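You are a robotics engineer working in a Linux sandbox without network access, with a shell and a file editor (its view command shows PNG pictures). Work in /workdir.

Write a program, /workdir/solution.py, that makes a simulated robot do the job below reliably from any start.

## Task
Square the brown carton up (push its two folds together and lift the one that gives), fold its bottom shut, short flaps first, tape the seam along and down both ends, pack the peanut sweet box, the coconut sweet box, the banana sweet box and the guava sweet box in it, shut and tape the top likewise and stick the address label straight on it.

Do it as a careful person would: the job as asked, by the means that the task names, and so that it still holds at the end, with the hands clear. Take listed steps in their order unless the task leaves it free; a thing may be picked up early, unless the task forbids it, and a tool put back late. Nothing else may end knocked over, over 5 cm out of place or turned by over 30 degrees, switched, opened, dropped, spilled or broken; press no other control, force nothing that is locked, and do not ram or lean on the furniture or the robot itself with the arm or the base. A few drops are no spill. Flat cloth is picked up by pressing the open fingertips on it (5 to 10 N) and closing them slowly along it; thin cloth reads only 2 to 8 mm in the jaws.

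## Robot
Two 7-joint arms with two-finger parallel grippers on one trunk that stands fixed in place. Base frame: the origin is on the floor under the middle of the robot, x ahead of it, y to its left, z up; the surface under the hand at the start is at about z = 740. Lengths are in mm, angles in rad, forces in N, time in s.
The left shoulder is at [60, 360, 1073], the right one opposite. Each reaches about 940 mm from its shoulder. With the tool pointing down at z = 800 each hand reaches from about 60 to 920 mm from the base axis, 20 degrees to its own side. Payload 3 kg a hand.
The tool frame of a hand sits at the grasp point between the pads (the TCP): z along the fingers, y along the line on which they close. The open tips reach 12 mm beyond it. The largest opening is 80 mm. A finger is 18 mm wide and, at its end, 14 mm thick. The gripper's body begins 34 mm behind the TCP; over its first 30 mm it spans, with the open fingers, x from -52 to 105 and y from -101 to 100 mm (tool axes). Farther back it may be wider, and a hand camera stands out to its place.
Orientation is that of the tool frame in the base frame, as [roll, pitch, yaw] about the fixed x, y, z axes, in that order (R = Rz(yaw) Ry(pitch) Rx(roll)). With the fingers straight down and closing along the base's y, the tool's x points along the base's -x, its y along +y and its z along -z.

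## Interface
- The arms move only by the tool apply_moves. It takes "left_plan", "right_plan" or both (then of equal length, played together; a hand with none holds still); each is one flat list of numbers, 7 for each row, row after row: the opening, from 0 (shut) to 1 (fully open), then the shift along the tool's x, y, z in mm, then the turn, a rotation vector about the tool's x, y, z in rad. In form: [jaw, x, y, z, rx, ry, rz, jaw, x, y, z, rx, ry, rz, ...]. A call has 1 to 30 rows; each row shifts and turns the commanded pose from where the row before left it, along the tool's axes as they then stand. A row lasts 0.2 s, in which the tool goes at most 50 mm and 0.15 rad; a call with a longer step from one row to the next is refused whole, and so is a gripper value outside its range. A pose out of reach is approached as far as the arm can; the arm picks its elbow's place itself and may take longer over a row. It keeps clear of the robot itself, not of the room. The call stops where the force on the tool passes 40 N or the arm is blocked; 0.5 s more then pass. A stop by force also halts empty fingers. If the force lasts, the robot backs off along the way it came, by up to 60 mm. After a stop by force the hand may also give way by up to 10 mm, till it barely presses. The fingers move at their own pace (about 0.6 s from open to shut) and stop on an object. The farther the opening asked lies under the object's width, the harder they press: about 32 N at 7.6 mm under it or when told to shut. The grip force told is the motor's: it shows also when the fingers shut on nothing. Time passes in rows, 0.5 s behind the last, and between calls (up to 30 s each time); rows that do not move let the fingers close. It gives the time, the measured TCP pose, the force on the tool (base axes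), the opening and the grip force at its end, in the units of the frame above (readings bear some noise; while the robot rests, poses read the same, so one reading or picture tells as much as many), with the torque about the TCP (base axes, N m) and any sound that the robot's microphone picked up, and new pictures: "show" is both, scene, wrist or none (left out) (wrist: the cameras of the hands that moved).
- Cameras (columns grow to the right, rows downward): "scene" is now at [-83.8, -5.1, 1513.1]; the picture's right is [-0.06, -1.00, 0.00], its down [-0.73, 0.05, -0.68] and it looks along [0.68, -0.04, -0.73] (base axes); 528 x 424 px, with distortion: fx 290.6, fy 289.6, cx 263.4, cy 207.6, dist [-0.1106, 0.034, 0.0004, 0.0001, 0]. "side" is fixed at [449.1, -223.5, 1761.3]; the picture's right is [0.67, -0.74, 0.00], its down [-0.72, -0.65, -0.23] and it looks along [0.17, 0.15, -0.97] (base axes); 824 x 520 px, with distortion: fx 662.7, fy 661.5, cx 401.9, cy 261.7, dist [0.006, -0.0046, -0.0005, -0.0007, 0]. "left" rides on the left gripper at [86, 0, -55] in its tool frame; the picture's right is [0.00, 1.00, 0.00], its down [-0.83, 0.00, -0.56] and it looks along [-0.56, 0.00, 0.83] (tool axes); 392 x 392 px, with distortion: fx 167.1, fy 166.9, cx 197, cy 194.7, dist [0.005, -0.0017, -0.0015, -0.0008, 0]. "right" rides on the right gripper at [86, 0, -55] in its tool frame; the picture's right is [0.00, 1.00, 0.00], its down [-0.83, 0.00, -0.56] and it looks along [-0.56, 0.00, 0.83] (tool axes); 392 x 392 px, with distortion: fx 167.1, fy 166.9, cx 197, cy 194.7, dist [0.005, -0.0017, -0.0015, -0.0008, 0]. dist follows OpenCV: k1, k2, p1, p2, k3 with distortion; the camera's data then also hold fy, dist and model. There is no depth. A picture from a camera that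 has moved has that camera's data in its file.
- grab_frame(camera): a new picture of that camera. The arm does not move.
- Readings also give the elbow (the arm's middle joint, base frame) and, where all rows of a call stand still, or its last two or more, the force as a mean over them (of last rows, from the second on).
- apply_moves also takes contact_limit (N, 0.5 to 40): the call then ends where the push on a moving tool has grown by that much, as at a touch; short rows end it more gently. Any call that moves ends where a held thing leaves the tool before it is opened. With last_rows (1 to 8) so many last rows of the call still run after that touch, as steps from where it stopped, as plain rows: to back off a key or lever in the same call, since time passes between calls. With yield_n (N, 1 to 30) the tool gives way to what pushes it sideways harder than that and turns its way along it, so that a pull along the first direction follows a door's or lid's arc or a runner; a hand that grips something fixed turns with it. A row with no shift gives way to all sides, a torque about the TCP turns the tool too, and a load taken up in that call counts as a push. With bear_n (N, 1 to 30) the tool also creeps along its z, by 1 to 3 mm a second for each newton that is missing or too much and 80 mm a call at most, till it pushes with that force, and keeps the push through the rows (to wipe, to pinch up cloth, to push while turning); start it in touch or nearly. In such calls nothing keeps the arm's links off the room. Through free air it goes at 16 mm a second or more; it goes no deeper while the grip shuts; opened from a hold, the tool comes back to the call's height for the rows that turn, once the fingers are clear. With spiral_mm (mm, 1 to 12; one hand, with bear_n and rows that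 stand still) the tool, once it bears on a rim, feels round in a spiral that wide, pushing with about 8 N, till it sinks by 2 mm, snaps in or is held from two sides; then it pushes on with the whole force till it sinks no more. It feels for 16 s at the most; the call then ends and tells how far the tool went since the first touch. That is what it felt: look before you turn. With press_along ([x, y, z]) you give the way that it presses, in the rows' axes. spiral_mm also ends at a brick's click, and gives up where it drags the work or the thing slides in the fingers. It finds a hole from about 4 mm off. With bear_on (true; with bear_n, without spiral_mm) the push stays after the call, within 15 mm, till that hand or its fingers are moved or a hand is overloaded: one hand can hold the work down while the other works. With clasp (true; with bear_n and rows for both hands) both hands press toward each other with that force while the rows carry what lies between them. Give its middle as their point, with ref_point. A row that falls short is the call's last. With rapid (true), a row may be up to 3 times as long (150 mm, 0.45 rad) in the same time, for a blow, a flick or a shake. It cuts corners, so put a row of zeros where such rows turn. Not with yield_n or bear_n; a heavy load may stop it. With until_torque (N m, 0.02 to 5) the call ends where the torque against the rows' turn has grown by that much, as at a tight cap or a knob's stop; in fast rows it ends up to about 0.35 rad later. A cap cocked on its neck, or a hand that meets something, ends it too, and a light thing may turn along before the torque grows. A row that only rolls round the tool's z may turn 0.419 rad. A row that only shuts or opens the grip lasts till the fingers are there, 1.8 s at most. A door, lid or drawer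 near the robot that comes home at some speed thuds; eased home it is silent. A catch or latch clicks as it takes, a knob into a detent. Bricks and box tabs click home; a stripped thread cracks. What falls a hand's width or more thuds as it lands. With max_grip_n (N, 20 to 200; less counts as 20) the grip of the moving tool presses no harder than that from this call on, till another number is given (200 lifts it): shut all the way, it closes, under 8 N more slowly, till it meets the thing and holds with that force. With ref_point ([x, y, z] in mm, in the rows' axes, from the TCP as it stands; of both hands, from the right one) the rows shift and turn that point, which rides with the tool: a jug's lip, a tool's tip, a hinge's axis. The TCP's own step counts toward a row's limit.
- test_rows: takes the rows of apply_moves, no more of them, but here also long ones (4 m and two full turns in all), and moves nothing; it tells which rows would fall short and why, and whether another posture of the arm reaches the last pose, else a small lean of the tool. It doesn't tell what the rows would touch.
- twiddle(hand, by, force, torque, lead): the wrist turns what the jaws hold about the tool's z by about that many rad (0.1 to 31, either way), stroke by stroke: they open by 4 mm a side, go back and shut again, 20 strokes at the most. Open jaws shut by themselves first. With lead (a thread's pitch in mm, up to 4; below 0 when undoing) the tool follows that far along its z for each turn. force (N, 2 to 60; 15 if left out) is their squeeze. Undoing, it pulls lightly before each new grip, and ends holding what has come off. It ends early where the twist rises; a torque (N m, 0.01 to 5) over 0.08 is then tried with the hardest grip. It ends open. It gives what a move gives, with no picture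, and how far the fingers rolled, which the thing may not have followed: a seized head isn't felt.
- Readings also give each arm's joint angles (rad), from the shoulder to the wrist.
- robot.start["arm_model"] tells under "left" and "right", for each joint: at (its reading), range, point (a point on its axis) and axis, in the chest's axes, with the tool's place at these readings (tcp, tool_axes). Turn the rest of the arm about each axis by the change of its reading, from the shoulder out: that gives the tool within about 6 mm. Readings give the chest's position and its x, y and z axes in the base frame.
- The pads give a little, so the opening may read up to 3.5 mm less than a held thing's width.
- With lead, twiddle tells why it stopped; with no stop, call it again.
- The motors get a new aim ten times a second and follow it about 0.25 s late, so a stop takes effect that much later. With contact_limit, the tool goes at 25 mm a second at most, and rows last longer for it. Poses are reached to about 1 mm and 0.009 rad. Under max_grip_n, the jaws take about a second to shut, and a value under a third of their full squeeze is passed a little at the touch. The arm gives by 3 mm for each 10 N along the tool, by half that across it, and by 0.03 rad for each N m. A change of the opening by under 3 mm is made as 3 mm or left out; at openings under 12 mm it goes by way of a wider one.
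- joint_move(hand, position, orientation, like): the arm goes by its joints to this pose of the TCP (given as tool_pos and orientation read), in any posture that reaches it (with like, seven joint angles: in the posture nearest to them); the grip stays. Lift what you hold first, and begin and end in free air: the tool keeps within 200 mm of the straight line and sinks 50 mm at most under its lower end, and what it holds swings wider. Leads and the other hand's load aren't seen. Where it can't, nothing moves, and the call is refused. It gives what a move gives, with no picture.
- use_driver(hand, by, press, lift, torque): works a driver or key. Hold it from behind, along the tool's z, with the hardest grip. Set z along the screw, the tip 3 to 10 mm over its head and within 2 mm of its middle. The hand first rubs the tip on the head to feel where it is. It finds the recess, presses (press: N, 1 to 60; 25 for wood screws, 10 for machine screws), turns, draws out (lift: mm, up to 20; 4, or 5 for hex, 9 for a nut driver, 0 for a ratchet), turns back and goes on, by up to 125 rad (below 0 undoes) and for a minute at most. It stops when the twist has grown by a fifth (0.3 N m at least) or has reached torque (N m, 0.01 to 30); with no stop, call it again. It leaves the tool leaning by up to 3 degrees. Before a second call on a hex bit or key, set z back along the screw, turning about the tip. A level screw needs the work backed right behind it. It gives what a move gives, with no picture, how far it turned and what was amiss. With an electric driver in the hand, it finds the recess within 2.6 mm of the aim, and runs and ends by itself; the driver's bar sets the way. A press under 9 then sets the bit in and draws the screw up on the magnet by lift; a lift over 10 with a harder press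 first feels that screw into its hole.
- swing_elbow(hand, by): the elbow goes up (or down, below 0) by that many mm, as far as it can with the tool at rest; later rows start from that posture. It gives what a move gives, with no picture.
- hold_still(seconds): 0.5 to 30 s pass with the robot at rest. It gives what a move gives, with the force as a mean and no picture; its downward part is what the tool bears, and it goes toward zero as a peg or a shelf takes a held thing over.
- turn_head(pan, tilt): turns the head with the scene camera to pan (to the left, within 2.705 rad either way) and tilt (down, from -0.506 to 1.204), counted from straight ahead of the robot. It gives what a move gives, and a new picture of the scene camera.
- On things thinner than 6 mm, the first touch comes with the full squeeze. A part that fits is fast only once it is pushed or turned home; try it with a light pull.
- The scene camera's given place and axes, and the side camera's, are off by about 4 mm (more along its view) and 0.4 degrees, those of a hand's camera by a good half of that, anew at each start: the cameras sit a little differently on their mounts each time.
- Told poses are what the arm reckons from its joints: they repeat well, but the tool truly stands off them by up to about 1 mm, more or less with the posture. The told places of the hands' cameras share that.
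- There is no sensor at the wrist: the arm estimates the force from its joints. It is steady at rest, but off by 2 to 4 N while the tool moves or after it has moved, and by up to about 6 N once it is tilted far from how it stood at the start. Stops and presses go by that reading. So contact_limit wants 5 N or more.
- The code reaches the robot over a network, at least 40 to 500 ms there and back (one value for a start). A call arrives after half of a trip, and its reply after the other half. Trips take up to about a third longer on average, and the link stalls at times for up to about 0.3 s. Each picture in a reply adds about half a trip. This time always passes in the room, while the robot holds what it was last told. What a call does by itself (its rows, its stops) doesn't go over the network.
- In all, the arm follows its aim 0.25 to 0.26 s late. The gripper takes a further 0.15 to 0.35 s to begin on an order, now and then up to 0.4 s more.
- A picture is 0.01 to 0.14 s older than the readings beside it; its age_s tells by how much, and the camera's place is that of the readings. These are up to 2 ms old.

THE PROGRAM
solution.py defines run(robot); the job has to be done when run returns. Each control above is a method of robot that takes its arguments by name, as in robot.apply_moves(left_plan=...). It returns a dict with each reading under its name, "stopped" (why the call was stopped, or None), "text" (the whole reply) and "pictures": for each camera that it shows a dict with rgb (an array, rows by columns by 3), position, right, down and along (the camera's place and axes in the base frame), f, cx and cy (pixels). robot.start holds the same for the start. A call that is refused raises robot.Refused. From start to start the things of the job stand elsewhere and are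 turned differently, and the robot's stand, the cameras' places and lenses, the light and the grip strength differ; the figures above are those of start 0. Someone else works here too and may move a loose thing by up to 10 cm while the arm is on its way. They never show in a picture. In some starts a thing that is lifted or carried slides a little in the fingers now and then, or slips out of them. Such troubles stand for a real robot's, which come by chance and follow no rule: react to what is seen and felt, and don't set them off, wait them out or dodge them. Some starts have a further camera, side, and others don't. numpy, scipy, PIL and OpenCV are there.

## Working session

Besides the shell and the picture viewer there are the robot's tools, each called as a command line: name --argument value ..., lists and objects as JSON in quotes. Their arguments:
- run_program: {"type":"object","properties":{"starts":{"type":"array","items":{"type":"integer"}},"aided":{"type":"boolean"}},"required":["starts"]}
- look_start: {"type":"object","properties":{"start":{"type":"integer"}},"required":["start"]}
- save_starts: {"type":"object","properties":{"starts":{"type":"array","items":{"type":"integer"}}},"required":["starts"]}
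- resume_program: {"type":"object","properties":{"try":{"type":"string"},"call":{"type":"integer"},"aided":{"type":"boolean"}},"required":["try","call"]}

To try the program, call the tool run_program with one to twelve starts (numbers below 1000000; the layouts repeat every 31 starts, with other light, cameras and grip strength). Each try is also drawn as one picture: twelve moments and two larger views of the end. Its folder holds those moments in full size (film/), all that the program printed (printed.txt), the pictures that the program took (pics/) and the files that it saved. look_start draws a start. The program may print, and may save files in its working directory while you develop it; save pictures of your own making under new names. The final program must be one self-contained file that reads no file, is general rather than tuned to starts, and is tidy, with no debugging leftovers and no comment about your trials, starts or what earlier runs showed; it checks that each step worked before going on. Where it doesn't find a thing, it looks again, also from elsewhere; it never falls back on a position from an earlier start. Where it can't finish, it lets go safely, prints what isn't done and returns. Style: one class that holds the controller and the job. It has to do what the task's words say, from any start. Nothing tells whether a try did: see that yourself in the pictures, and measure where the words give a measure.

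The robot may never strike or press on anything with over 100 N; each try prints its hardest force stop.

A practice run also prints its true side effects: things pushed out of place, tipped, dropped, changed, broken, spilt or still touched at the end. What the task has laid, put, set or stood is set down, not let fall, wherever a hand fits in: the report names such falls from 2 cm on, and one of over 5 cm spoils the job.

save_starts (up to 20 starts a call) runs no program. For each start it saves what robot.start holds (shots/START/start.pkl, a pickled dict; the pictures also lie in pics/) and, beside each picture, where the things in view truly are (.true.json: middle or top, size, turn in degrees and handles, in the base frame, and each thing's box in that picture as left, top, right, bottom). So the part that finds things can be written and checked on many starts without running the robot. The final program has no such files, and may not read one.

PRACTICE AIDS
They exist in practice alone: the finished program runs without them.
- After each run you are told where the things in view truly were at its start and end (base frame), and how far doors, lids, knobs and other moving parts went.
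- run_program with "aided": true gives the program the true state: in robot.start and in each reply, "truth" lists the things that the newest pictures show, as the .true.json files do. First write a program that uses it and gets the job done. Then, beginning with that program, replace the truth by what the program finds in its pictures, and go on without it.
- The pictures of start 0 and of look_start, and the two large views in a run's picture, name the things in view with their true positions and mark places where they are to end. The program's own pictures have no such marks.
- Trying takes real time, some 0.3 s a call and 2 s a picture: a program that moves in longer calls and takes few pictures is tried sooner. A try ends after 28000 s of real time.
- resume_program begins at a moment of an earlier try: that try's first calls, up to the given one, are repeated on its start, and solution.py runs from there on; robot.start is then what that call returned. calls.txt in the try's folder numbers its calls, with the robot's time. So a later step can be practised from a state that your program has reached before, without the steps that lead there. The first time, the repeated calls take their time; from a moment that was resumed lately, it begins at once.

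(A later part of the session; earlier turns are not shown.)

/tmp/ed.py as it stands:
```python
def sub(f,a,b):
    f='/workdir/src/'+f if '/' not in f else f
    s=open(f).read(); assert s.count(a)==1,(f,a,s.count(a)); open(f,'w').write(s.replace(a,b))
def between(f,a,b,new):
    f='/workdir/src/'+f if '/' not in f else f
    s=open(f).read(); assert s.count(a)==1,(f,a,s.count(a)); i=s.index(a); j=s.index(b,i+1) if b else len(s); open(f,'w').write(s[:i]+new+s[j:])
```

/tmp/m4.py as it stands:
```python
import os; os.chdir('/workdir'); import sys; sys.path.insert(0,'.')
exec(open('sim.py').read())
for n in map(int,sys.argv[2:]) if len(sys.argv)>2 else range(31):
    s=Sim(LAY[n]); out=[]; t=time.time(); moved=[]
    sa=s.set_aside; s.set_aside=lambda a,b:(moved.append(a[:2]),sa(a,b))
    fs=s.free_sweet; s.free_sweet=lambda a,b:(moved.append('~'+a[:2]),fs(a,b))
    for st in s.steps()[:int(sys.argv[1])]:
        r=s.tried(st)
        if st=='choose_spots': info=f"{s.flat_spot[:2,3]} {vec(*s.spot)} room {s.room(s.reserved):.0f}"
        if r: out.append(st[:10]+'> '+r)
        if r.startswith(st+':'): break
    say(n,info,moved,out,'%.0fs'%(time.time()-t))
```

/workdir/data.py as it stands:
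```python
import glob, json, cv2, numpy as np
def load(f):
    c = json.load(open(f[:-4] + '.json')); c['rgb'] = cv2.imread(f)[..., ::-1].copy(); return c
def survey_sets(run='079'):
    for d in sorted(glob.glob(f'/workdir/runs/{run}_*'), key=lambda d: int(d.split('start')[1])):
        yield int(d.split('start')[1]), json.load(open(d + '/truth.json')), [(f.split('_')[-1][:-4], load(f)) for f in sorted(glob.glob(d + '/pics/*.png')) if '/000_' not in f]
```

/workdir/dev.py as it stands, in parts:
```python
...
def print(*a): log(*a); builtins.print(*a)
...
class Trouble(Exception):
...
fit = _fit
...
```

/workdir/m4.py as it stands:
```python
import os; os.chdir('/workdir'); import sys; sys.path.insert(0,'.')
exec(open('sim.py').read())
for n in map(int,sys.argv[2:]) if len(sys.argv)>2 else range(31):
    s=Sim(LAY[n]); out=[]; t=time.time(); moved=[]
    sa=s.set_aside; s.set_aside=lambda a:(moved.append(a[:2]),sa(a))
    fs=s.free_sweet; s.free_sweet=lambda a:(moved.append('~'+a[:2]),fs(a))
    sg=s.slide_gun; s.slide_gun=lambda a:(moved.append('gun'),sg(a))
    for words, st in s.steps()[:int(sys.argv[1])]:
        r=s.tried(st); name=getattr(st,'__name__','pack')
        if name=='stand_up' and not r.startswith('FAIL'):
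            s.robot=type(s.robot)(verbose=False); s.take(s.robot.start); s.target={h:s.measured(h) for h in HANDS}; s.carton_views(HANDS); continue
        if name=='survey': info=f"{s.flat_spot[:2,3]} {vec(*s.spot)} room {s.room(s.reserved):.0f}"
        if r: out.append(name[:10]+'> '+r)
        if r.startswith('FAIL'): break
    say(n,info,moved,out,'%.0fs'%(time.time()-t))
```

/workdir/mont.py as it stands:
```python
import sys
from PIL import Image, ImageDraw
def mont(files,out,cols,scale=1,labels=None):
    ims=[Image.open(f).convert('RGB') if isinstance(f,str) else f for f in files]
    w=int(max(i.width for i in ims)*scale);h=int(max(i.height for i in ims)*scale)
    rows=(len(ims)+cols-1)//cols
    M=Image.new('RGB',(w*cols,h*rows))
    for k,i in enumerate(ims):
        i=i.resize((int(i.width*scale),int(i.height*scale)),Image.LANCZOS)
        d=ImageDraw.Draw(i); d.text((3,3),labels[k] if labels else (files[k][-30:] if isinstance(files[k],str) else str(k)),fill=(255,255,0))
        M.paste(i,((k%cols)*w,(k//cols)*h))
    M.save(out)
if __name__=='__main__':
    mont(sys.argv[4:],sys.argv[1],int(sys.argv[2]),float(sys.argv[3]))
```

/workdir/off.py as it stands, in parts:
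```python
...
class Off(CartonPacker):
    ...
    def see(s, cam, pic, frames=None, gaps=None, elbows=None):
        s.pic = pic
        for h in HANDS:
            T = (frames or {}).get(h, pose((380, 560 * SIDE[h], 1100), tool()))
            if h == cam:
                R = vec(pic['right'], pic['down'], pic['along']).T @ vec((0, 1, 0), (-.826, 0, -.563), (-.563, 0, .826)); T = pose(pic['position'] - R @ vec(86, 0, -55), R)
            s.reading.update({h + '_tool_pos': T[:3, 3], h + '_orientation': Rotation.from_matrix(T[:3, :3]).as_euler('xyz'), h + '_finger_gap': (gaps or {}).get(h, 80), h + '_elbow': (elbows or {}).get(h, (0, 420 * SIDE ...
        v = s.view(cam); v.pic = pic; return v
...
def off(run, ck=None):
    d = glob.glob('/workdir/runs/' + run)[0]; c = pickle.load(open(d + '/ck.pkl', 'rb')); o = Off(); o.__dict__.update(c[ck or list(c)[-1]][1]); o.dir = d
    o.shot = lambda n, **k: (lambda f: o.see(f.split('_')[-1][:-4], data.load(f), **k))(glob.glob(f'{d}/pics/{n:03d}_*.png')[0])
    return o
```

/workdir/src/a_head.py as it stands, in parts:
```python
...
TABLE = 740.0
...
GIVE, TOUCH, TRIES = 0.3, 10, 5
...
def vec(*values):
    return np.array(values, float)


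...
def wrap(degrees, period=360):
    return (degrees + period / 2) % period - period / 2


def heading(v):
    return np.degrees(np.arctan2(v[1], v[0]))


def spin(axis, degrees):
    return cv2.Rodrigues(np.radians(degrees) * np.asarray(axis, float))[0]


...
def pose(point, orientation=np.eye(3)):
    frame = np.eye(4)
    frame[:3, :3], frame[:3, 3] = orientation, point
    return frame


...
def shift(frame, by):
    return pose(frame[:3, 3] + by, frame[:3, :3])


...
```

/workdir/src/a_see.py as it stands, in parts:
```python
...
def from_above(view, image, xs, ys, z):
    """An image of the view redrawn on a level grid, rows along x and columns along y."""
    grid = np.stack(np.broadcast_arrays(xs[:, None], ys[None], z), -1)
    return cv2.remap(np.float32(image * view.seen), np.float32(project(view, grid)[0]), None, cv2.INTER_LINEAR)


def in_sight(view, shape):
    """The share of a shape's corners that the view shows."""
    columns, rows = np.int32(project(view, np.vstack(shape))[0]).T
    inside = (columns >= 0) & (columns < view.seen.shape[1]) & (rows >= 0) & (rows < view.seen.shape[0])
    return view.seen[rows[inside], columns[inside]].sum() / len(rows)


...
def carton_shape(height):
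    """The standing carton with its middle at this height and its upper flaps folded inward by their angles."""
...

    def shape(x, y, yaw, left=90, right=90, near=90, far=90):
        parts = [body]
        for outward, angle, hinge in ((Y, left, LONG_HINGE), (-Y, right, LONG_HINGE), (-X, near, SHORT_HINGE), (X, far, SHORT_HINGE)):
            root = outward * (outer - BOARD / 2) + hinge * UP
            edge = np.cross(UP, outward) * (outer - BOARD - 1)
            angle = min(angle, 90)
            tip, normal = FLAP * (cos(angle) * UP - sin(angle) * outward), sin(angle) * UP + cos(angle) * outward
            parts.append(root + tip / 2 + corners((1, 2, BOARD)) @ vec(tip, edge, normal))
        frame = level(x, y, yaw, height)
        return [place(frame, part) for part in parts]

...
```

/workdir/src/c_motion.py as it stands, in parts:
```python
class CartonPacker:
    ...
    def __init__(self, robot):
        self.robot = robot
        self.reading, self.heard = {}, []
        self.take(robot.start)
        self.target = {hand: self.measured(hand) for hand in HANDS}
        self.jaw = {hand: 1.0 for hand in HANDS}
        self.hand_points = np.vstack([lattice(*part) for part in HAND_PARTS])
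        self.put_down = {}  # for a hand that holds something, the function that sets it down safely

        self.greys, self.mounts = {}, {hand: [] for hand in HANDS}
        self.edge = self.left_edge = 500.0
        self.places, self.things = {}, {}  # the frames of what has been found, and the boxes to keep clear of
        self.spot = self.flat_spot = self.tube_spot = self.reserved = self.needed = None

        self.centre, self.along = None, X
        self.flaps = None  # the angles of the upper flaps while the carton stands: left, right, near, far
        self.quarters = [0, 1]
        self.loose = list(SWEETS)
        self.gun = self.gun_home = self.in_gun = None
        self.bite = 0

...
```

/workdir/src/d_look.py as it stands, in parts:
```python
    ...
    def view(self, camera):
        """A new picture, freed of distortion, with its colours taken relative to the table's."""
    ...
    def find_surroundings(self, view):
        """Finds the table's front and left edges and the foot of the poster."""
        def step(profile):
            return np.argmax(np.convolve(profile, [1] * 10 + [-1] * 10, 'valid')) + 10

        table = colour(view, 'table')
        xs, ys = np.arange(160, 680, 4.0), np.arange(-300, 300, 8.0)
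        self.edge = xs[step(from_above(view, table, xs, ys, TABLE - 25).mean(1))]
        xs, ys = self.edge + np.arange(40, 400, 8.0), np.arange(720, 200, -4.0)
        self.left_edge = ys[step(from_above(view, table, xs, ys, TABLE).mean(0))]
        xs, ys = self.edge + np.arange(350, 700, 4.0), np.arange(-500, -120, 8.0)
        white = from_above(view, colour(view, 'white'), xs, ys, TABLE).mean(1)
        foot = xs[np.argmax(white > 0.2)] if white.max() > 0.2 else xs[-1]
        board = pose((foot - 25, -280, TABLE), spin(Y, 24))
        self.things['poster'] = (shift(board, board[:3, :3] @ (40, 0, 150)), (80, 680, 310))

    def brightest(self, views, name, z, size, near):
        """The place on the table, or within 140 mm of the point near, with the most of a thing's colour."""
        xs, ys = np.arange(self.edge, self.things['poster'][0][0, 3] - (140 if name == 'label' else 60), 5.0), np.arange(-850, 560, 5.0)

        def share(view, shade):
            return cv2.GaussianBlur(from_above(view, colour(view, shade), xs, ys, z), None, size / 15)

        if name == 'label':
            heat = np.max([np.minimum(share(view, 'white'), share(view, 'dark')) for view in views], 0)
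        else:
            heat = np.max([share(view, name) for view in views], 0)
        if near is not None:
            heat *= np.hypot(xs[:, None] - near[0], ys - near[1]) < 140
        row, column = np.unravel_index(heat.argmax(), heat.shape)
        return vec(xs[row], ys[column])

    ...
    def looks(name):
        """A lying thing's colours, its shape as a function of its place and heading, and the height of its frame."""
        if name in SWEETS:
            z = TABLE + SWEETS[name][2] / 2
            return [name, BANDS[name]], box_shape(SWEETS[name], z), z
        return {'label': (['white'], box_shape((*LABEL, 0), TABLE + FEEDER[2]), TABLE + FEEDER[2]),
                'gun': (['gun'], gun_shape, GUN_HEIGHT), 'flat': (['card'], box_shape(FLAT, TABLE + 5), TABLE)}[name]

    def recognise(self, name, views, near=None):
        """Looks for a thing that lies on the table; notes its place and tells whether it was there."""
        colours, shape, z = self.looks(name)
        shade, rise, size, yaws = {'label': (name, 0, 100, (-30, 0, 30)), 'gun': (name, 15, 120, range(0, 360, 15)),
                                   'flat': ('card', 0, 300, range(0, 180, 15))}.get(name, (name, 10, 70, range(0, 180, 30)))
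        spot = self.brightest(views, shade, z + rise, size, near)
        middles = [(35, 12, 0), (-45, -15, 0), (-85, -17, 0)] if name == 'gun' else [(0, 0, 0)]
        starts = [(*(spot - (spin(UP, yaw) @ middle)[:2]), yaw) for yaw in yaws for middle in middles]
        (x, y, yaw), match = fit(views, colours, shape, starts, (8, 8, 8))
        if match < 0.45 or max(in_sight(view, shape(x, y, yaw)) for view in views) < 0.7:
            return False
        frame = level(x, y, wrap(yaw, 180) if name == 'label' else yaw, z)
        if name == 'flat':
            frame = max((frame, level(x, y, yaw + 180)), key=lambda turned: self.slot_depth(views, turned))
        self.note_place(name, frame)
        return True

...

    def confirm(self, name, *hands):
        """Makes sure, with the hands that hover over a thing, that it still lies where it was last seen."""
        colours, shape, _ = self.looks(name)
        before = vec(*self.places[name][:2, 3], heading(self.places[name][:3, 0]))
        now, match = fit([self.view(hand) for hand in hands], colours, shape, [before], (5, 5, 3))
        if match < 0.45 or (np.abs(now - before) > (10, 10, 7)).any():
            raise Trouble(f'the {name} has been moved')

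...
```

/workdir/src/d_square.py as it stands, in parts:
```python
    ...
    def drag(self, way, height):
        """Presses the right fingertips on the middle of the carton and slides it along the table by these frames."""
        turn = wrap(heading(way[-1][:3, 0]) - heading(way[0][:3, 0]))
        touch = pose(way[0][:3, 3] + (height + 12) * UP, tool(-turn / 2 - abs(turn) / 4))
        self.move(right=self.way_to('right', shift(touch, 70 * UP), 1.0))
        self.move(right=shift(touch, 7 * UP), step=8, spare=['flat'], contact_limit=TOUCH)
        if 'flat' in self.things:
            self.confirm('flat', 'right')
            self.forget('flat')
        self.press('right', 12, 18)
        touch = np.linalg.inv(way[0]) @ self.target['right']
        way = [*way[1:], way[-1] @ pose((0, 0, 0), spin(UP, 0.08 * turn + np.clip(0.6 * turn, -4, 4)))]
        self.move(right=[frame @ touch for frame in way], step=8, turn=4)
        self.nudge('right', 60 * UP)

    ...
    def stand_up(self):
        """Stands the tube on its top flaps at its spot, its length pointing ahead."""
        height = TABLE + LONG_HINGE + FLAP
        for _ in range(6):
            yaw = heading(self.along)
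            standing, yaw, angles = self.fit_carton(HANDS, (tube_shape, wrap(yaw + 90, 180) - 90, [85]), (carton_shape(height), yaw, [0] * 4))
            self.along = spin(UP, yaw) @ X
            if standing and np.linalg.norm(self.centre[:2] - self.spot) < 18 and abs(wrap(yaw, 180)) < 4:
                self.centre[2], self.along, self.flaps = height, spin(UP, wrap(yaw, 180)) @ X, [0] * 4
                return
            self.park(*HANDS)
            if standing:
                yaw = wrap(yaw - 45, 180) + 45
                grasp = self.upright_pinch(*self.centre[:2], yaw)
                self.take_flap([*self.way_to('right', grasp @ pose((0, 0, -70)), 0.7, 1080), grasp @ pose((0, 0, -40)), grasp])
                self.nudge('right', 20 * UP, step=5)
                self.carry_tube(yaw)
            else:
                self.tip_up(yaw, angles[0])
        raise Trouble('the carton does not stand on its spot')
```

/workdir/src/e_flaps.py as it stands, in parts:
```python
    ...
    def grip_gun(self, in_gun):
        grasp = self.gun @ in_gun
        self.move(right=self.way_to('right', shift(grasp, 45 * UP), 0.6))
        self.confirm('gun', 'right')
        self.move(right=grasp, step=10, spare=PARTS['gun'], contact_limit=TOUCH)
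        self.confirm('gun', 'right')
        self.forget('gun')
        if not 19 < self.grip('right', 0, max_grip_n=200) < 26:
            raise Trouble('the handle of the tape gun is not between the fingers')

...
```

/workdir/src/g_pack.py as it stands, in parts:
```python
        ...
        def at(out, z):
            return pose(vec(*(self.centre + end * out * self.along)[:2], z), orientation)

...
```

```bash
cd /workdir && ls runs | tail -14; for d in runs/093_*; do echo == $d; grep -h "confirm" $d/out.txt | grep -v TROUBLE | awk '{$1="";print}' | sed 's/confirm:[0-9]*<//' | cut -c1-80 | grep -v -E "gun|square_up" | tr '\n' ';' | cut -c1-1500; echo; done
```

```text
091_start71
091_start86
091_start88
092_start71
093_start62
093_start65
093_start66
093_start68
093_start69
093_start71
093_start86
093_start88
094_start68
095_start68
== runs/093_start62
 take_sweet:1327 banana [-0.3 -0.1 0.2] 0.95; take_sweet:1329 banana [ 0.1 -0.2 0.3] 0.96; free_sweet:1310 guava [0.1 0.4 0.1] 0.93; free_sweet:1310 guava [-0.3 -0.2 0.5] 0.93; take_sweet:1327 guava [-1. 0.9 0. ] 0.96; take_sweet:1329 guava [-0.9 1. -0.3] 0.91; drag:838 card [10.7 2. -3.2] 0.99; drag:838 card [ 4.1 -2. 0.4] 0.99; take_sweet:1327 peanut [-0.4 0.6 0.2] 0.88; take_sweet:1329 peanut [-0.3 0.4 0.2] 0.88; take_sweet:1327 coconut [0.1 0.3 0.3] 0.92; take_sweet:1329 coconut [ 1.1 -0.1 1.1] 0.87; take_sweet:1327 banana [-0.3 0. -0. ] 0.94; take_sweet:1329 banana [ 0.5 -0.5 0. ] 0.96; take_sweet:1327 guava [-1. 0.1 -0.1] 0.92; take_sweet:1329 guava [-0.7 0.9 -0. ] 0.88; take_label:1428 white [-0.9 2.2 -0.5] 0.77; take_label:1430 white [ 0.7 1.3 -1. ] 0.52; #74 press:496 stopped in row 1 (left hand): the force on the tool passed its li;

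== runs/093_start65
 take_sweet:1327 peanut [ 1. -0.2 -0.2] 0.88; take_sweet:1329 peanut [ 2. -0.6 0.3] 0.89; free_sweet:1310 banana [0.8 0.1 0.9] 0.94; free_sweet:1310 banana [ 0.8 -0.3 0.7] 0.93; take_sweet:1327 banana [ 1.4 0.6 -0.4] 0.94; take_sweet:1329 banana [ 1.5 1.2 -0.4] 0.93; drag:838 card [-0.5 -5.6 3.6] 0.99;

== runs/093_start66
 free_sweet:1310 banana [-1.6 0.5 0.7] 0.96; take_sweet:1327 banana [-1.1 1.2 -0.1] 0.93; take_sweet:1329 banana [-1.8 2. 0.5] 0.93; drag:838 card [ 5.2 -9.2 1.8] 0.99; take_sweet:1327 peanut [1.7 1.1 0.8] 0.78; take_sweet:1329 peanut [2.6 0.7 1.7] 0.75; take_sweet:1327 coconut [-2.7 0. -0.4] 0.97; take_sweet:1329 coconut [-3.1 0.2 -1.1] 0.96; take_sweet:1327 banana [0.3 0.6 0.2] 0.96; take_sweet:1329 banana [0.3 1. 0.2] 0.97; take_sweet:1327 guava [0.8 0.6 0.5] 0.98; take_sweet:1329 guava [0.2 0.4 0.8] 0.87;

== runs/093_start68
 take_sweet:1327 peanut [-0.8 -0.7 -1. ] 0.88; take_sweet:1329 peanut [-0.3 -1.4 -0.7] 0.91; take_sweet:1327 coconut [ 19.2 -16.1 0.4] 0.92; free_sweet:1310 coconut [ 0.9 -0.7 0.7] 0.76; take_sweet:1327 banana [ 0.2 0.6 -0.1] 0.93; take_sweet:1329 banana [ 1.3 0.2 -0. ] 0.95; take_sweet:1327 guava [-0.5 0.2 -0.4] 0.94; take_sweet:1329 guava [ 0. -0. -0.] 0.86; free_sweet:1310 coconut [0.8 0.5 1.4] 0.77; take_sweet:1327 coconut [-0.4 -0.6 -0. ] 0.90; take_sweet:1329 coconut [-0.3 -1.7 -0.5] 0.51; drag:838 card [ 5. -12.8 1.9] 0.99; drag:838 card [ 4.9 -12. 1.7] 0.99; drag:838 card [ 5.9 -12.1 1.3] 0.99;

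== runs/093_start69
 take_sweet:1327 peanut [ 1.2 -1.4 -0.3] 0.87; take_sweet:1329 peanut [ 1.8 -1.6 0.4] 0.88; drag:838 card [ 2.9 -6.8 4.2] 0.99; take_sweet:1327 peanut [-1.8 0.6 0.1] 0.91; take_sweet:1329 peanut [-1.5 1.3 0.5] 0.92; take_sweet:1327 coconut [ 0.7 -0.6 0.3] 0.99; take_sweet:1329 coconut [ 0.7 -0.5 0.4] 0.94; take_sweet:1327 banana [ 0.6 -0.8 0. ] 0.96; take_sweet:1329 banana [ 0.7 -1.8 0.1] 0.97; take_sweet:1327 guava [ 0.8 -1.2 -0.2] 0.98; take_sweet:1329 guava [ 0.7 -2. -0. ] 0.84; take_label:1428 white [ 2.6 -2.7 -0.7] 0.86; take_label:1430 white [ 6.9 -3.3 -1.3] 0.55;

== runs/093_start71
 take_sweet:1327 peanut [0.8 0.8 0.2] 0.89; take_sweet:1329 peanut [0.7 0.4 0.5] 0.93; take_sweet:1327 banana [1. 0.8 0.7] 0.95; take_sweet:1329 banana [1.5 0.8 0.5] 0.94; drag:838 card [ 6.8 -10.4 1.4] 0.99; drag:838 card [ 5. -10.6 1.8] 0.99; drag:838 card [ 6.8 -5.1 -4.6] 0.99; take_sweet:1327 peanut [-0.6 0.1 -1. ] 0.91; take_sweet:1329 peanut [-0.4 -0.1 -1.8] 0.92; take_sweet:1327 coconut [-1.6 0.8 0.4] 0.96; take_sweet:1329 coconut [-1.5 0.3 -0.1] 0.93; take_sweet:1327 banana [ 1.3 0.4 -0.2] 0.96; take_sweet:1329 banana [1.6 0.9 0. ] 0.97; take_sweet:1327 guava [ 0.5 1.1 -0.1] 0.96; take_sweet:1329 guava [1.3 0.9 0.8] 0.83; take_label:1428 white [ 2. 0.7 -0.2] 0.80; take_label:1430 white [ 3.6 -1.1 -0.3] 0.56;

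== runs/093_start86
 take_sweet:1327 peanut [ 1.6 0.5 -0. ] 0.71; take_sweet:1329 peanut [2.8 2.2 0.6] 0.73; take_sweet:1327 banana [2. 1.1 0.1] 0.91; take_sweet:1329 banana [2.2 2.1 0.1] 0.96; drag:838 card [12.6 5.7 -9.3] 0.99; drag:838 card [ 6.2 4. -9. ] 0.99; drag:838 card [12.7 5.7 -8.9] 0.99; drag:838 card [ 14.5 5.8 -10. ] 0.99; drag:838 card [13.7 4.8 -9.4] 0.99;

== runs/093_start88
 take_sweet:1327 peanut [1.7 1.8 0.1] 0.68; take_sweet:1329 peanut [ 2.6 1.8 -0.6] 0.75; take_sweet:1327 banana [ 1.5 2. -0.1] 0.94; take_sweet:1329 banana [ 1.3 2.5 -0.8] 0.95; drag:838 card [ 6.1 -10. 0.3] 0.97; drag:838 card [-3.2 8.2 18.4] 0.99; drag:838 card [ 9.4 -4.1 -4.3] 0.99; #154 confirm:713 the flat has been moved] [stand_up #258 drag:843 stopped in ro;
```

```bash
cd /workdir && for d in runs/093_*; do echo == $d; grep -h -E "lies_inside|find_stuck" $d/out.txt | sed 's/<.*\(peanut\|coconut\|banana\|guava\|white\)/ \1/' | tr '\n' ';' | cut -c1-900; echo; done; cat off.py pic.py
```

```text
== runs/093_start62
  #582 lies_inside:1396 peanut [ 615.4 -201.8   -0. ] 0.99;  #615 lies_inside:1396 coconut [ 508.7 -207.4   -3.3] 0.64;  #648 lies_inside:1396 banana [ 606.9 -195.5   -2.2] 0.99;  #681 lies_inside:1396 guava [ 505.3 -201.1   -1. ] 0.96;  #942 find_stuck_label:1458 white [ 544.7 -164.2    1.2] 0.71;  #953 find_stuck_label:1458 white [ 544.5 -164.4    1. ] 0.72;  #968 find_stuck_label:1458 white [ 544.5 -164.5    1.3] 0.69;

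== runs/093_start65

== runs/093_start66
  #409 lies_inside:1396 peanut [ 644.5 -184.8   -1.1] 0.92;  #442 lies_inside:1396 coconut [ 533.2 -186.     2.3] 0.91;  #475 lies_inside:1396 banana [ 630.  -175.7   -0.3] 0.98;  #508 lies_inside:1396 guava [ 534.7 -181.2    2.5] 0.98;

== runs/093_start68

== runs/093_start69
  #487 lies_inside:1396 peanut [ 623.7 -189.7    1.8] 0.99;  #520 lies_inside:1396 coconut [ 515.  -197.3    0.4] 0.68;  #553 lies_inside:1396 banana [ 619.2 -182.6   -2.7] 0.99;  #586 lies_inside:1396 guava [ 514.6 -188.9    0.7] 0.97;  #763 find_stuck_label:1458 white [ 557.4 -152.1    0.7] 0.86;  #776 find_stuck_label:1458 white [ 557.4 -151.7    0.5] 0.87;  #791 find_stuck_label:1458 white [ 557.4 -151.7    1. ] 0.88;

== runs/093_start71
  #470 lies_inside:1396 peanut [697.7 -95.4   0.5] 0.99;  #501 lies_inside:1396 coconut [592.  -99.2   1.7] 0.81;  #532 lies_inside:1396 banana [689.7 -91.   -3. ] 0.99;  #563 lies_inside:1396 guava [593.1 -97.9  -0. ] 0.96;  #764 find_stuck_label:1458 white [634.8 -60.2  -0.2] 0.86;  #778 find_stuck_label:1458 white [634.5 -59.5  -0.3] 0.85;  #793 find_stuck_label:1458 white [634.8 -59.6  -0. ] 0.86;

== runs/093_start86

== runs/093_start88

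"""offline access to the perception: exec(open('off.py').read())"""
import glob, json, re, sys, time
exec(''.join(open(f).read() for f in sorted(glob.glob('/workdir/src/*.py'))))
np.set_printoptions(suppress=True, precision=1, linewidth=200)
import data, kin
class Off(CartonPacker):
    def __init__(s):
        s.reading = {}; s.hand_points = np.vstack([lattice(*p) for p in HAND_PARTS]); s.greys = {}; s.edge = 500.; s.things = {}; s.mounts = {h: [] for h in HANDS}; s.places = {}; s.loose = list(SWEETS)
    def picture(s, cam): return s.pic
    def see(s, cam, pic, frames=None, gaps=None, elbows=None):
        s.pic = pic
        for h in HANDS:
            T = (frames or {}).get(h, pose((380, 560 * SIDE[h], 1100), tool()))
            if h == cam:
                R = vec(pic['right'], pic['down'], pic['along']).T @ vec((0, 1, 0), (-.826, 0, -.563), (-.563, 0, .826)); T = pose(pic['position'] - R @ vec(86, 0, -55), R)
            s.reading.update({h + '_tool_pos': T[:3, 3], h + '_orientation': Rotation.from_matrix(T[:3, :3]).as_euler('xyz'), h + '_finger_gap': (gaps or {}).get(h, 80), h + '_elbow': (elbows or {}).get(h, (0, 420 * SIDE[h], 1400))})
        v = s.view(cam); v.pic = pic; return v
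def show(v, shapes=(), k=2, ev=None):
    p = v.pic; lens = vec((p['f'], 0, p['cx']), (0, p['fy'], p['cy']), (0, 0, 1))
    im = cv2.undistort(p['rgb'], lens, vec(*p['dist']))[..., ::-1] if ev is None else np.uint8(np.dstack([(evidence(v, ev) + 1) * 110] * 3))
    im = cv2.resize(np.uint8(im * (0.6 + 0.4 * v.seen[..., None])), None, fx=k, fy=k, interpolation=cv2.INTER_CUBIC)
    for sh in shapes:
        for part in sh: cv2.polylines(im, [cv2.convexHull(np.int32((project(v, part)[0] + .5) * k * 16 - 8))], True, (0, 255, 0), 1, cv2.LINE_AA, 4)
    return im

import pickle
def off(run, ck=None):
    d = glob.glob('/workdir/runs/' + run)[0]; c = pickle.load(open(d + '/ck.pkl', 'rb')); o = Off(); o.__dict__.update(c[ck or list(c)[-1]][1]); o.dir = d
    o.shot = lambda n, **k: (lambda f: o.see(f.split('_')[-1][:-4], data.load(f), **k))(glob.glob(f'{d}/pics/{n:03d}_*.png')[0])
    return o
"""pic.py run call [call..]: picture files taken by these calls"""
import sys,glob,json,re
def at(run, call):
    d=glob.glob('/workdir/runs/'+run)[0]
    t=float([l.split()[1] for l in open(d+'/calls.txt') if l.split() and l.split()[0]==str(call)][0])
    lines=[l.split() for l in open(d+'/calls.txt') if l.split() and l.split()[0].isdigit()]
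    k=sum(1 for l in lines if int(l[0])<=call and l[3] in('grab_frame','turn_head'))
    fs=[f for f in sorted(glob.glob(d+'/pics/*.png')) if not f.split('/')[-1].startswith('000')]
    return fs[k-1]
if __name__=='__main__': print(*[at(sys.argv[1],int(c)) for c in sys.argv[2:]])
```

```bash
cd /workdir && grep -n -E "label|poster" runs/093_start66/out.txt | head -30 | cut -c1-170; cat simall.sh; cat data.py | head -40
```

```text
4:  #9 see label True 0.87 [829.1 112.8] 8.0 err [-0.9  2.8] -0.0
27:  #32 see label True 0.96 [831.9 109. ] 8.0 err [ 1.9 -1. ] -0.0
150:STEP lay_label call 658 t 1001
151:  #661 see label True 0.53 [998.9  81.8] 0.6 err [168.9 -28.2] -7.4
152:  #664 see label True 0.86 [995.8  81.1] -0.6 err [165.8 -28.9] -8.6
153:TROUBLE 666 take_label:1427<lay_label:1438 stopped in row 15 (left hand): the force on the tool passed its limit at 153 N 
158:  #690 see label True 0.88 [995.4  80.7] -0.7 err [165.4 -29.3] -8.7
159:TROUBLE 692 take_label:1427<lay_label:1438 stopped in row 15 (left hand): the force on the tool passed its limit at 156 N 
164:  #716 see label True 0.90 [994.8  80.6] -0.4 err [164.8 -29.4] -8.4
165:TROUBLE 718 take_label:1427<lay_label:1438 stopped in row 15 (left hand): the force on the tool passed its limit at 138 N 
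170:  #742 see label True 0.89 [993.7  80. ] -2.4 err [163.7 -30. ] -10.4
171:TROUBLE 744 take_label:1427<lay_label:1438 stopped in row 15 (left hand): the force on the tool passed its limit at 137 N 
176:  #768 see label True 0.88 [995.1  80.7] -1.4 err [165.1 -29.3] -9.4
177:TROUBLE 770 take_label:1427<lay_label:1438 stopped in row 15 (left hand): the force on the tool passed its limit at 158 N 
180:[lay_label #666 take_label:1427 stopped in row 15 (left hand): the force on the tool passed its limit at 15] [lay_label #692 take_label:1427 stopped in row 15 (left h
#!/bin/bash
(python3 m4.py $1 $(seq 0 2 30) > /tmp/a.txt 2>&1 &  python3 m4.py $1 $(seq 1 2 29) > /tmp/b.txt 2>&1; wait); grep -hv "^ *IK" /tmp/a.txt /tmp/b.txt | sort -n | sed -E "s/'//g; s/ ?[lr]:look_at:[0-9.]+//g; s/[a-z_]+>(, |\])//g" | cut -c1-220
import glob, json, cv2, numpy as np
def load(f):
    c = json.load(open(f[:-4] + '.json')); c['rgb'] = cv2.imread(f)[..., ::-1].copy(); return c
def survey_sets(run='079'):
    for d in sorted(glob.glob(f'/workdir/runs/{run}_*'), key=lambda d: int(d.split('start')[1])):
        yield int(d.split('start')[1]), json.load(open(d + '/truth.json')), [(f.split('_')[-1][:-4], load(f)) for f in sorted(glob.glob(d + '/pics/*.png')) if '/000_' not in f]
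```

```bash
cd /workdir && python3 mont.py v/m.png 3 1.3 $(python3 pic.py 093_start66 32 661 664); python3 - <<'E'
exec(open('off.py').read())
o=off('093_start66'); print(o.things['poster'][0][:3,3], o.edge, o.left_edge)
E
```

```text
[1238.552 -280.     860.762] 468.0 536.0
```

View /workdir/v/m.png

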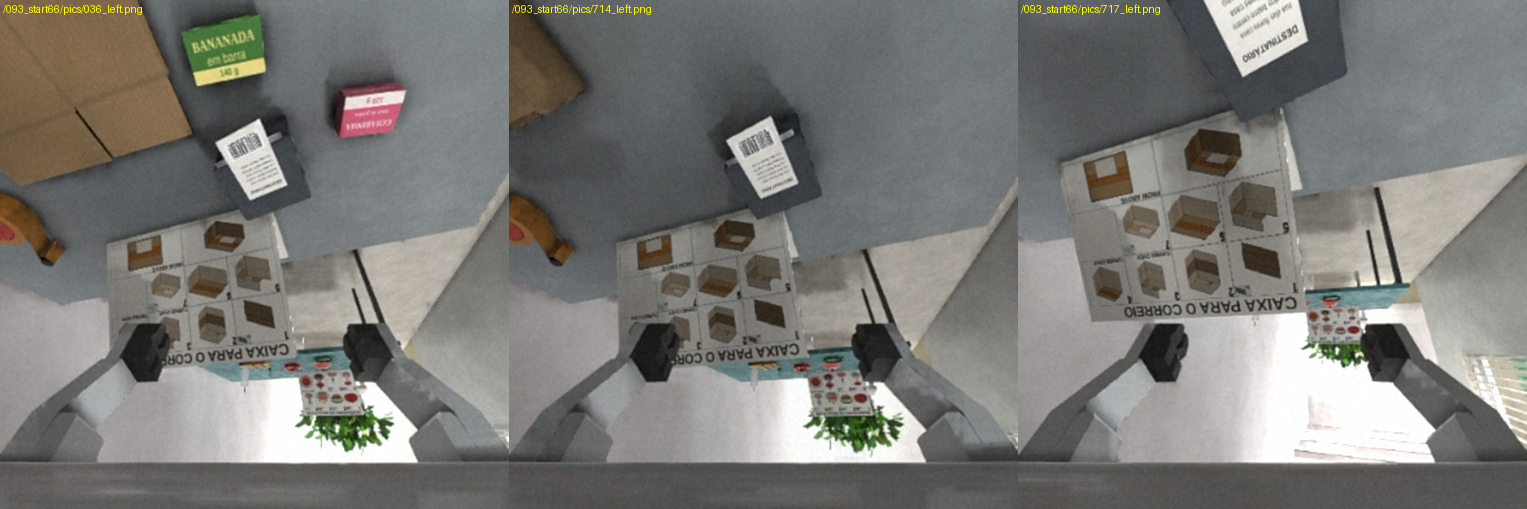

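```bash
cd /workdir && python3 - <<'E'
exec(open('off.py').read())
tiles=[]
for n,t,pics in data.survey_sets():
    o=Off(); cam,p=pics[0]
    v=o.see(cam,p); o.find_surroundings(v); v=o.see(cam,p); o.find_surroundings(v)
    foot=o.things['poster'][0][0,3]-(spin(Y,24)@(40,0,150))[0]+25
    if n==0: print(t.keys() if isinstance(t,dict) else len(t)); print([k['name'] for k in (t['start'] if 'start' in t else t)][:40] if 1 else '')
    xs,ys=np.arange(1300,o.edge,-4.),np.arange(600,-800,-4.)
    lens = vec((p['f'], 0, p['cx']), (0, p['fy'], p['cy']), (0, 0, 1)); im=cv2.undistort(p['rgb'], lens, vec(*p['dist']))
    top=np.dstack([from_above(v,im[...,c],xs,ys,TABLE) for c in (2,1,0)]).astype(np.uint8)[:150].copy()
    top=cv2.resize(top,(350,150)) if top.shape[0]<150 else top
    r=int((1300-foot)/4); cv2.line(top,(0,r),(40,r),(0,255,0),1); cv2.line(top,(310,r),(350,r),(0,255,0),1)
    cv2.putText(top,f'{n} e{o.edge:.0f} f{foot-o.edge:.0f}',(2,12),0,.45,(0,255,255),1); tiles.append(top)
while len(tiles)%4: tiles.append(tiles[0]*0)
cv2.imwrite('v/m.png',np.vstack([np.hstack(tiles[i:i+4]) for i in range(0,len(tiles),4)]))
E
```

```text
(no output)
```

View /workdir/v/m.png

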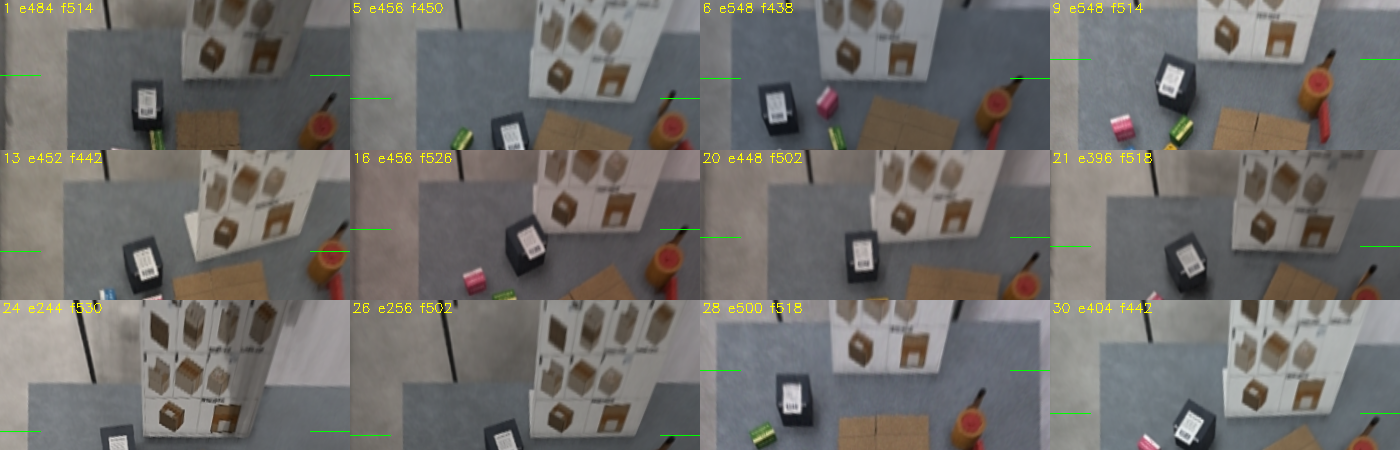

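```bash
cd /workdir && ls shots | wc -l && ls shots/3 shots/3/pics && python3 - <<'E'
exec(open('off.py').read())
files=[(d.split('start')[1],sorted(f for f in glob.glob(d+'/pics/*scene.png') if '/000_' not in f)[0]) for d in sorted(glob.glob('runs/079_*')+glob.glob('runs/093_*'))]
files+=[('s'+d.split('/')[1],glob.glob(d+'/pics/*scene.png')[0]) for d in sorted(glob.glob('shots/*'),key=lambda d:int(d.split('/')[1]))]
tiles=[]
for n,f in files:
    o=Off(); p=data.load(f)
    v=o.see('scene',p); o.find_surroundings(v); v=o.see('scene',p); o.find_surroundings(v)
    old=o.things['poster'][0][0,3]-(spin(Y,24)@(40,0,150))[0]+25
    xs, ys = o.edge + np.arange(380, 640, 4.0), np.arange(-500, -120, 8.0)
    pale=np.percentile(from_above(v, np.maximum(v.light,0)*(v.strength<0.2), xs, ys, TABLE),80,axis=1)
    foot=xs[np.argmax(pale>pale.max()/2)]
    print(n,int(old-o.edge),int(foot-o.edge),'%.2f'%pale.max(),end=' | ')
E
```

```text
31
shots/3:
pics
start.pkl

shots/3/pics:
000_left.json
000_left.png
000_left.true.json
000_right.json
000_right.png
000_right.true.json
000_scene.json
000_scene.png
000_scene.true.json
000_side.json
000_side.png
000_side.true.json
1 513 508 0.52 | 13 442 424 0.53 | 16 525 520 0.52 | 20 502 492 0.55 | 21 518 512 0.52 | 24 530 516 0.54 | 26 502 500 0.58 | 28 517 512 0.55 | 30 442 436 0.56 | 5 450 444 0.60 | 6 437 436 0.61 | 9 514 508 0.53 | 62 474 464 0.56 | 65 493 484 0.58 | 66 698 488 0.36 | 68 445 440 0.57 | 69 474 464 0.55 | 71 518 516 0.56 | 86 538 520 0.53 | 88 530 508 0.50 | s0 350 380 0.73 | s1 466 412 0.56 | s2 513 504 0.57 | s3 481 460 0.61 | s4 513 508 0.56 | s5 450 448 0.60 | s6 441 436 0.60 | s7 466 460 0.56 | s8 453 440 0.62 | s9 510 504 0.54 | s10 446 444 0.72 | s11 462 460 0.58 | s12 438 436 0.64 | s13 442 428 0.61 | s14 450 380 0.50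 | s15 402 380 0.55 | s16 521 520 0.53 | s17 526 524 0.54 | s18 481 480 0.57 | s19 354 380 0.68 | s20 390 380 0.53 | s21 522 512 0.52 | s22 530 520 0.55 | s23 497 492 0.57 | s24 518 516 0.56 | s25 490 488 0.59 | s26 502 500 0.57 | s27 350 380 0.57 | s28 513 464 0.39 | s29 510 508 0.55 | s30 418 408 0.60 | 
```

```bash
cd /workdir && cat > /tmp/e1.py <<'E'
exec(open('/tmp/ed.py').read())
between('d_look.py',"        xs, ys = self.edge + np.arange(350, 700, 4.0)","    def brightest",'''        xs, ys = self.edge + np.arange(400, 640, 4.0), np.arange(-500, -120, 8.0)
        pale = np.percentile(from_above(view, np.maximum(view.light, 0) * (view.strength < 0.2), xs, ys, TABLE), 80, axis=1)
        self.back = xs[np.argmax(pale > pale.max() / 2)]
        self.things['poster'] = (pose((self.back - 20, -220, TABLE), spin(Y, 24)) @ pose((40, 0, 150)), (80, 800, 310))

''')
sub('d_look.py',"np.arange(self.edge, self.things['poster'][0][0, 3] - (140 if name == 'label' else 60), 5.0)","np.arange(self.edge, self.back - (70 if name == 'label' else 0), 5.0)")
sub('d_look.py',"        if match < 0.45 or max(in_sight(view, shape(x, y, yaw)) for view in views) < 0.7:\n","        if match < 0.45 or (name == 'label' and x > self.back - 50) or max(in_sight(view, shape(x, y, yaw)) for view in views) < 0.7:\n")
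between('d_look.py',"    def confirm(","    def survey",'''    def confirm(self, name, *hands, play=10):
        """Makes sure, with the hands that hover over a thing, that it still lies where it was last seen."""
        colours, shape, _ = self.looks(name)
        before = vec(*self.places[name][:2, 3], heading(self.places[name][:3, 0]))
        now, match = fit([self.view(hand) for hand in hands], colours, shape, [before], (5, 5, 3))
        if match < 0.3 or np.abs(now - before).max() > play:
            raise Trouble(f'the {name} has been moved')

''')
sub('d_square.py',"self.confirm('flat', 'right')","self.confirm('flat', 'right', play=30)")
sub('e_flaps.py',"""contact_limit=TOUCH)
        self.confirm('gun', 'right')""","""contact_limit=TOUCH)
        self.confirm('gun', 'right', play=15)""")
sub('c_motion.py',"self.edge = self.left_edge = 500.0","self.edge = self.left_edge = self.back = 500.0")
E
python3 /tmp/e1.py; grep -n "poster" sim.py m4.py | cut -c1-250; sed -n '/STEP stand_up/,/STEP spread/p' runs/093_start88/out.txt | cut -c1-170; grep -h "fit_carton.*stand_up\|stand_up" runs/093_start6[2569]/out.txt runs/093_start71/out.txt | cut -c1-140
```

```text
sim.py:26:        board = pose((s.lay['poster'] - 96 - 25, -280, TABLE), spin(Y, 24))
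sim.py:27:        s.things['poster'] = (shift(board, board[:3, :3] @ (40, 0, 150)), (80, 680, 310))
STEP stand_up call 233 t 284
  #241 fit_carton:747<fit_carton:1600 card [ 444.7 -315.7  -88.6   88.3] 0.87
  #241 fit_carton:747<fit_carton:1600 card [ 399.9 -314.6  -88.5  -96.4    5.5   71.5   67.3] 0.87
      err [ 1.6 -6.3 -0.1] 0.8 th=90 kB=1 kt=0 fB=0 lB=-0 lt=0 rB=-0 rt=-0
  MOVED brown carton [ 443. -309.  742.]@309.7 -> [ 461. -308.  742.]@311.3 yaw -90.0 tilt 0
TROUBLE 258 drag:843<tip_up:976 stopped in row 5 (right hand): the force on the tool passed its limit at 63 N 
    left [ 429.8  340.2 1059.7] [0.03, -0.541, 0.023, 2.632, 0.014, 1.049, 0.044]
    right [ 467.7 -307.8  909.1] [0.016, -0.11, 0.115, 2.686, 0.024, 0.565, 0.103]
  #278 fit_carton:747<fit_carton:1600 card [ 462.5 -310.3  -89.2   90.7] 0.88
  #278 fit_carton:747<fit_carton:1600 card [ 426.4 -309.7  -84.2   69.    -1.1   59.1   59. ] 0.86
      err [ 1.5 -5.6 -0.3] 0.3 th=92 kB=1 kt=0 lB=-0 lt=0 rB=-0 rt=-0
  MOVED brown carton [ 461. -308.  742.]@341.3 -> [ 535. -303.  742.]@345.5 yaw -95.0 tilt 0
  #301 fit_carton:747<fit_carton:1600 card [ 538.1 -297.3  -94.1   92.9] 0.89
  #301 fit_carton:747<fit_carton:1600 card [ 495.6 -306.9  -92.1  -97.1   15.3   57.5   68.7] 0.88
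      err [ 2.7  2.7 -0.3] 0.9 th=92 kB=1 kt=0 lB=-0 lt=0 rB=-0 rt=-0
  MOVED brown carton [ 535. -303.  742.]@365.9 -> [ 559. -305.  742.]@368.9 yaw -95.0 tilt 0
  #326 fit_carton:747<fit_carton:1600 card [ 562.2 -296.4  -94.4   95.3] 0.90
  #326 fit_carton:747<fit_carton:1600 card [ 519.7 -330.4  -91.    -7.5   10.6   64.3   65.2] 0.84
      err [ 2.7  4.9 -0.3] 0.3 th=92 kB=1 kt=0 fB=1 lB=-0 lt=0 rB=-0 rt=-0
  #349 fit_carton:747<fit_carton:1600 card [ 508.6 -249.8 -181.8   76. ] 0.41
  #349 fit_carton:747<fit_carton:1600 card [ 489.7 -255.9   -1.5    8.3    5.8   11.6    5.4] 0.90
      err [  1.2  -0.4 -47.7] -1.3 th=88 kB=-0 kt=0 fB=1 ft=1 lB=-0 rB=-0
STEP spread_flaps call 349 t 409
STEP stand_up call 236 t 254
STEP stand_up call 208 t 270
STEP stand_up call 145 t 199
STEP stand_up call 124 t 169
STEP stand_up call 194 t 234
```

```bash
cd /workdir && cat > /tmp/e1.py <<'E'
exec(open('/tmp/ed.py').read())
sub('a_see.py',"left=90, right=90, near=90, far=90","left=0, right=0, near=0, far=0")
sub('d_square.py',"(carton_shape(height), yaw, [0] * 4))","(carton_shape(height), yaw, []))")
sub('/workdir/sim.py',"""        board = pose((s.lay['poster'] - 96 - 25, -280, TABLE), spin(Y, 24))
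        s.things['poster'] = (shift(board, board[:3, :3] @ (40, 0, 150)), (80, 680, 310))""","""        s.back = s.lay['poster'] - 96 - 5
        s.things['poster'] = (pose((s.back - 20, -220, TABLE), spin(Y, 24)) @ pose((40, 0, 150)), (80, 800, 310))""")
E
python3 /tmp/e1.py; grep -n "carton_shape" src/*.py sim.py m4.py | cut -c1-160; python3 - <<'E'
exec(open('off.py').read()); import pic
o=off('093_start88','stand_up')
for c,(x,y,yaw) in ((241,(444,-315,-88)),(278,(462,-310,-89)),(301,(538,-297,-94)),(326,(562,-296,-94)),(349,(490,-256,0))):
    views=[]
    for k in (c-1,c):
        f=pic.at('093_start88',k); views.append(o.see(f.split('_')[-1][:-4],data.load(f)))
    for shape,yw,ang in ((tube_shape,wrap(yaw+90,180)-90,[85]),(carton_shape(867),yaw,[])):
        print(c,*fit(views,['card'],shape,[(x+a,y+b,yw,*ang) for a,b in product((0,-70,70),repeat=2)],(6,6,3,*[10]*len(ang))))
E
```

```text
src/a_see.py:119:def carton_shape(height):
src/d_look.py:230:        _, yaw, angles = self.fit_carton(hands or HANDS, (carton_shape(self.centre[2]), heading(self.along), self.flaps))
src/d_square.py:212:            standing, yaw, angles = self.fit_carton(HANDS, (tube_shape, wrap(yaw + 90, 180) - 90, [85]), (carton_shape(height), yaw, []))
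241 [ 444.814 -314.624  -89.296   86.425] 0.8694067814523129
241 [ 403.469 -314.433  -89.127] 0.620209237707506
278 [ 462.632 -310.289  -89.142   91.252] 0.8821222372128316
278 [ 423.362 -309.169  -85.178] 0.614924225306389
301 [ 538.057 -297.077  -94.204   93.232] 0.8891851060133034
301 [ 506.835 -311.345  -89.679] 0.6404437375326503
326 [ 562.217 -297.31   -94.103   94.182] 0.9012897251744667
326 [ 537.514 -344.085  -95.142] 0.6461330778126169
349 [ 501.841 -254.009 -181.825   81.291] 0.4160192202181075
349 [ 489.986 -255.847   -1.442] 0.8741950824585388
```

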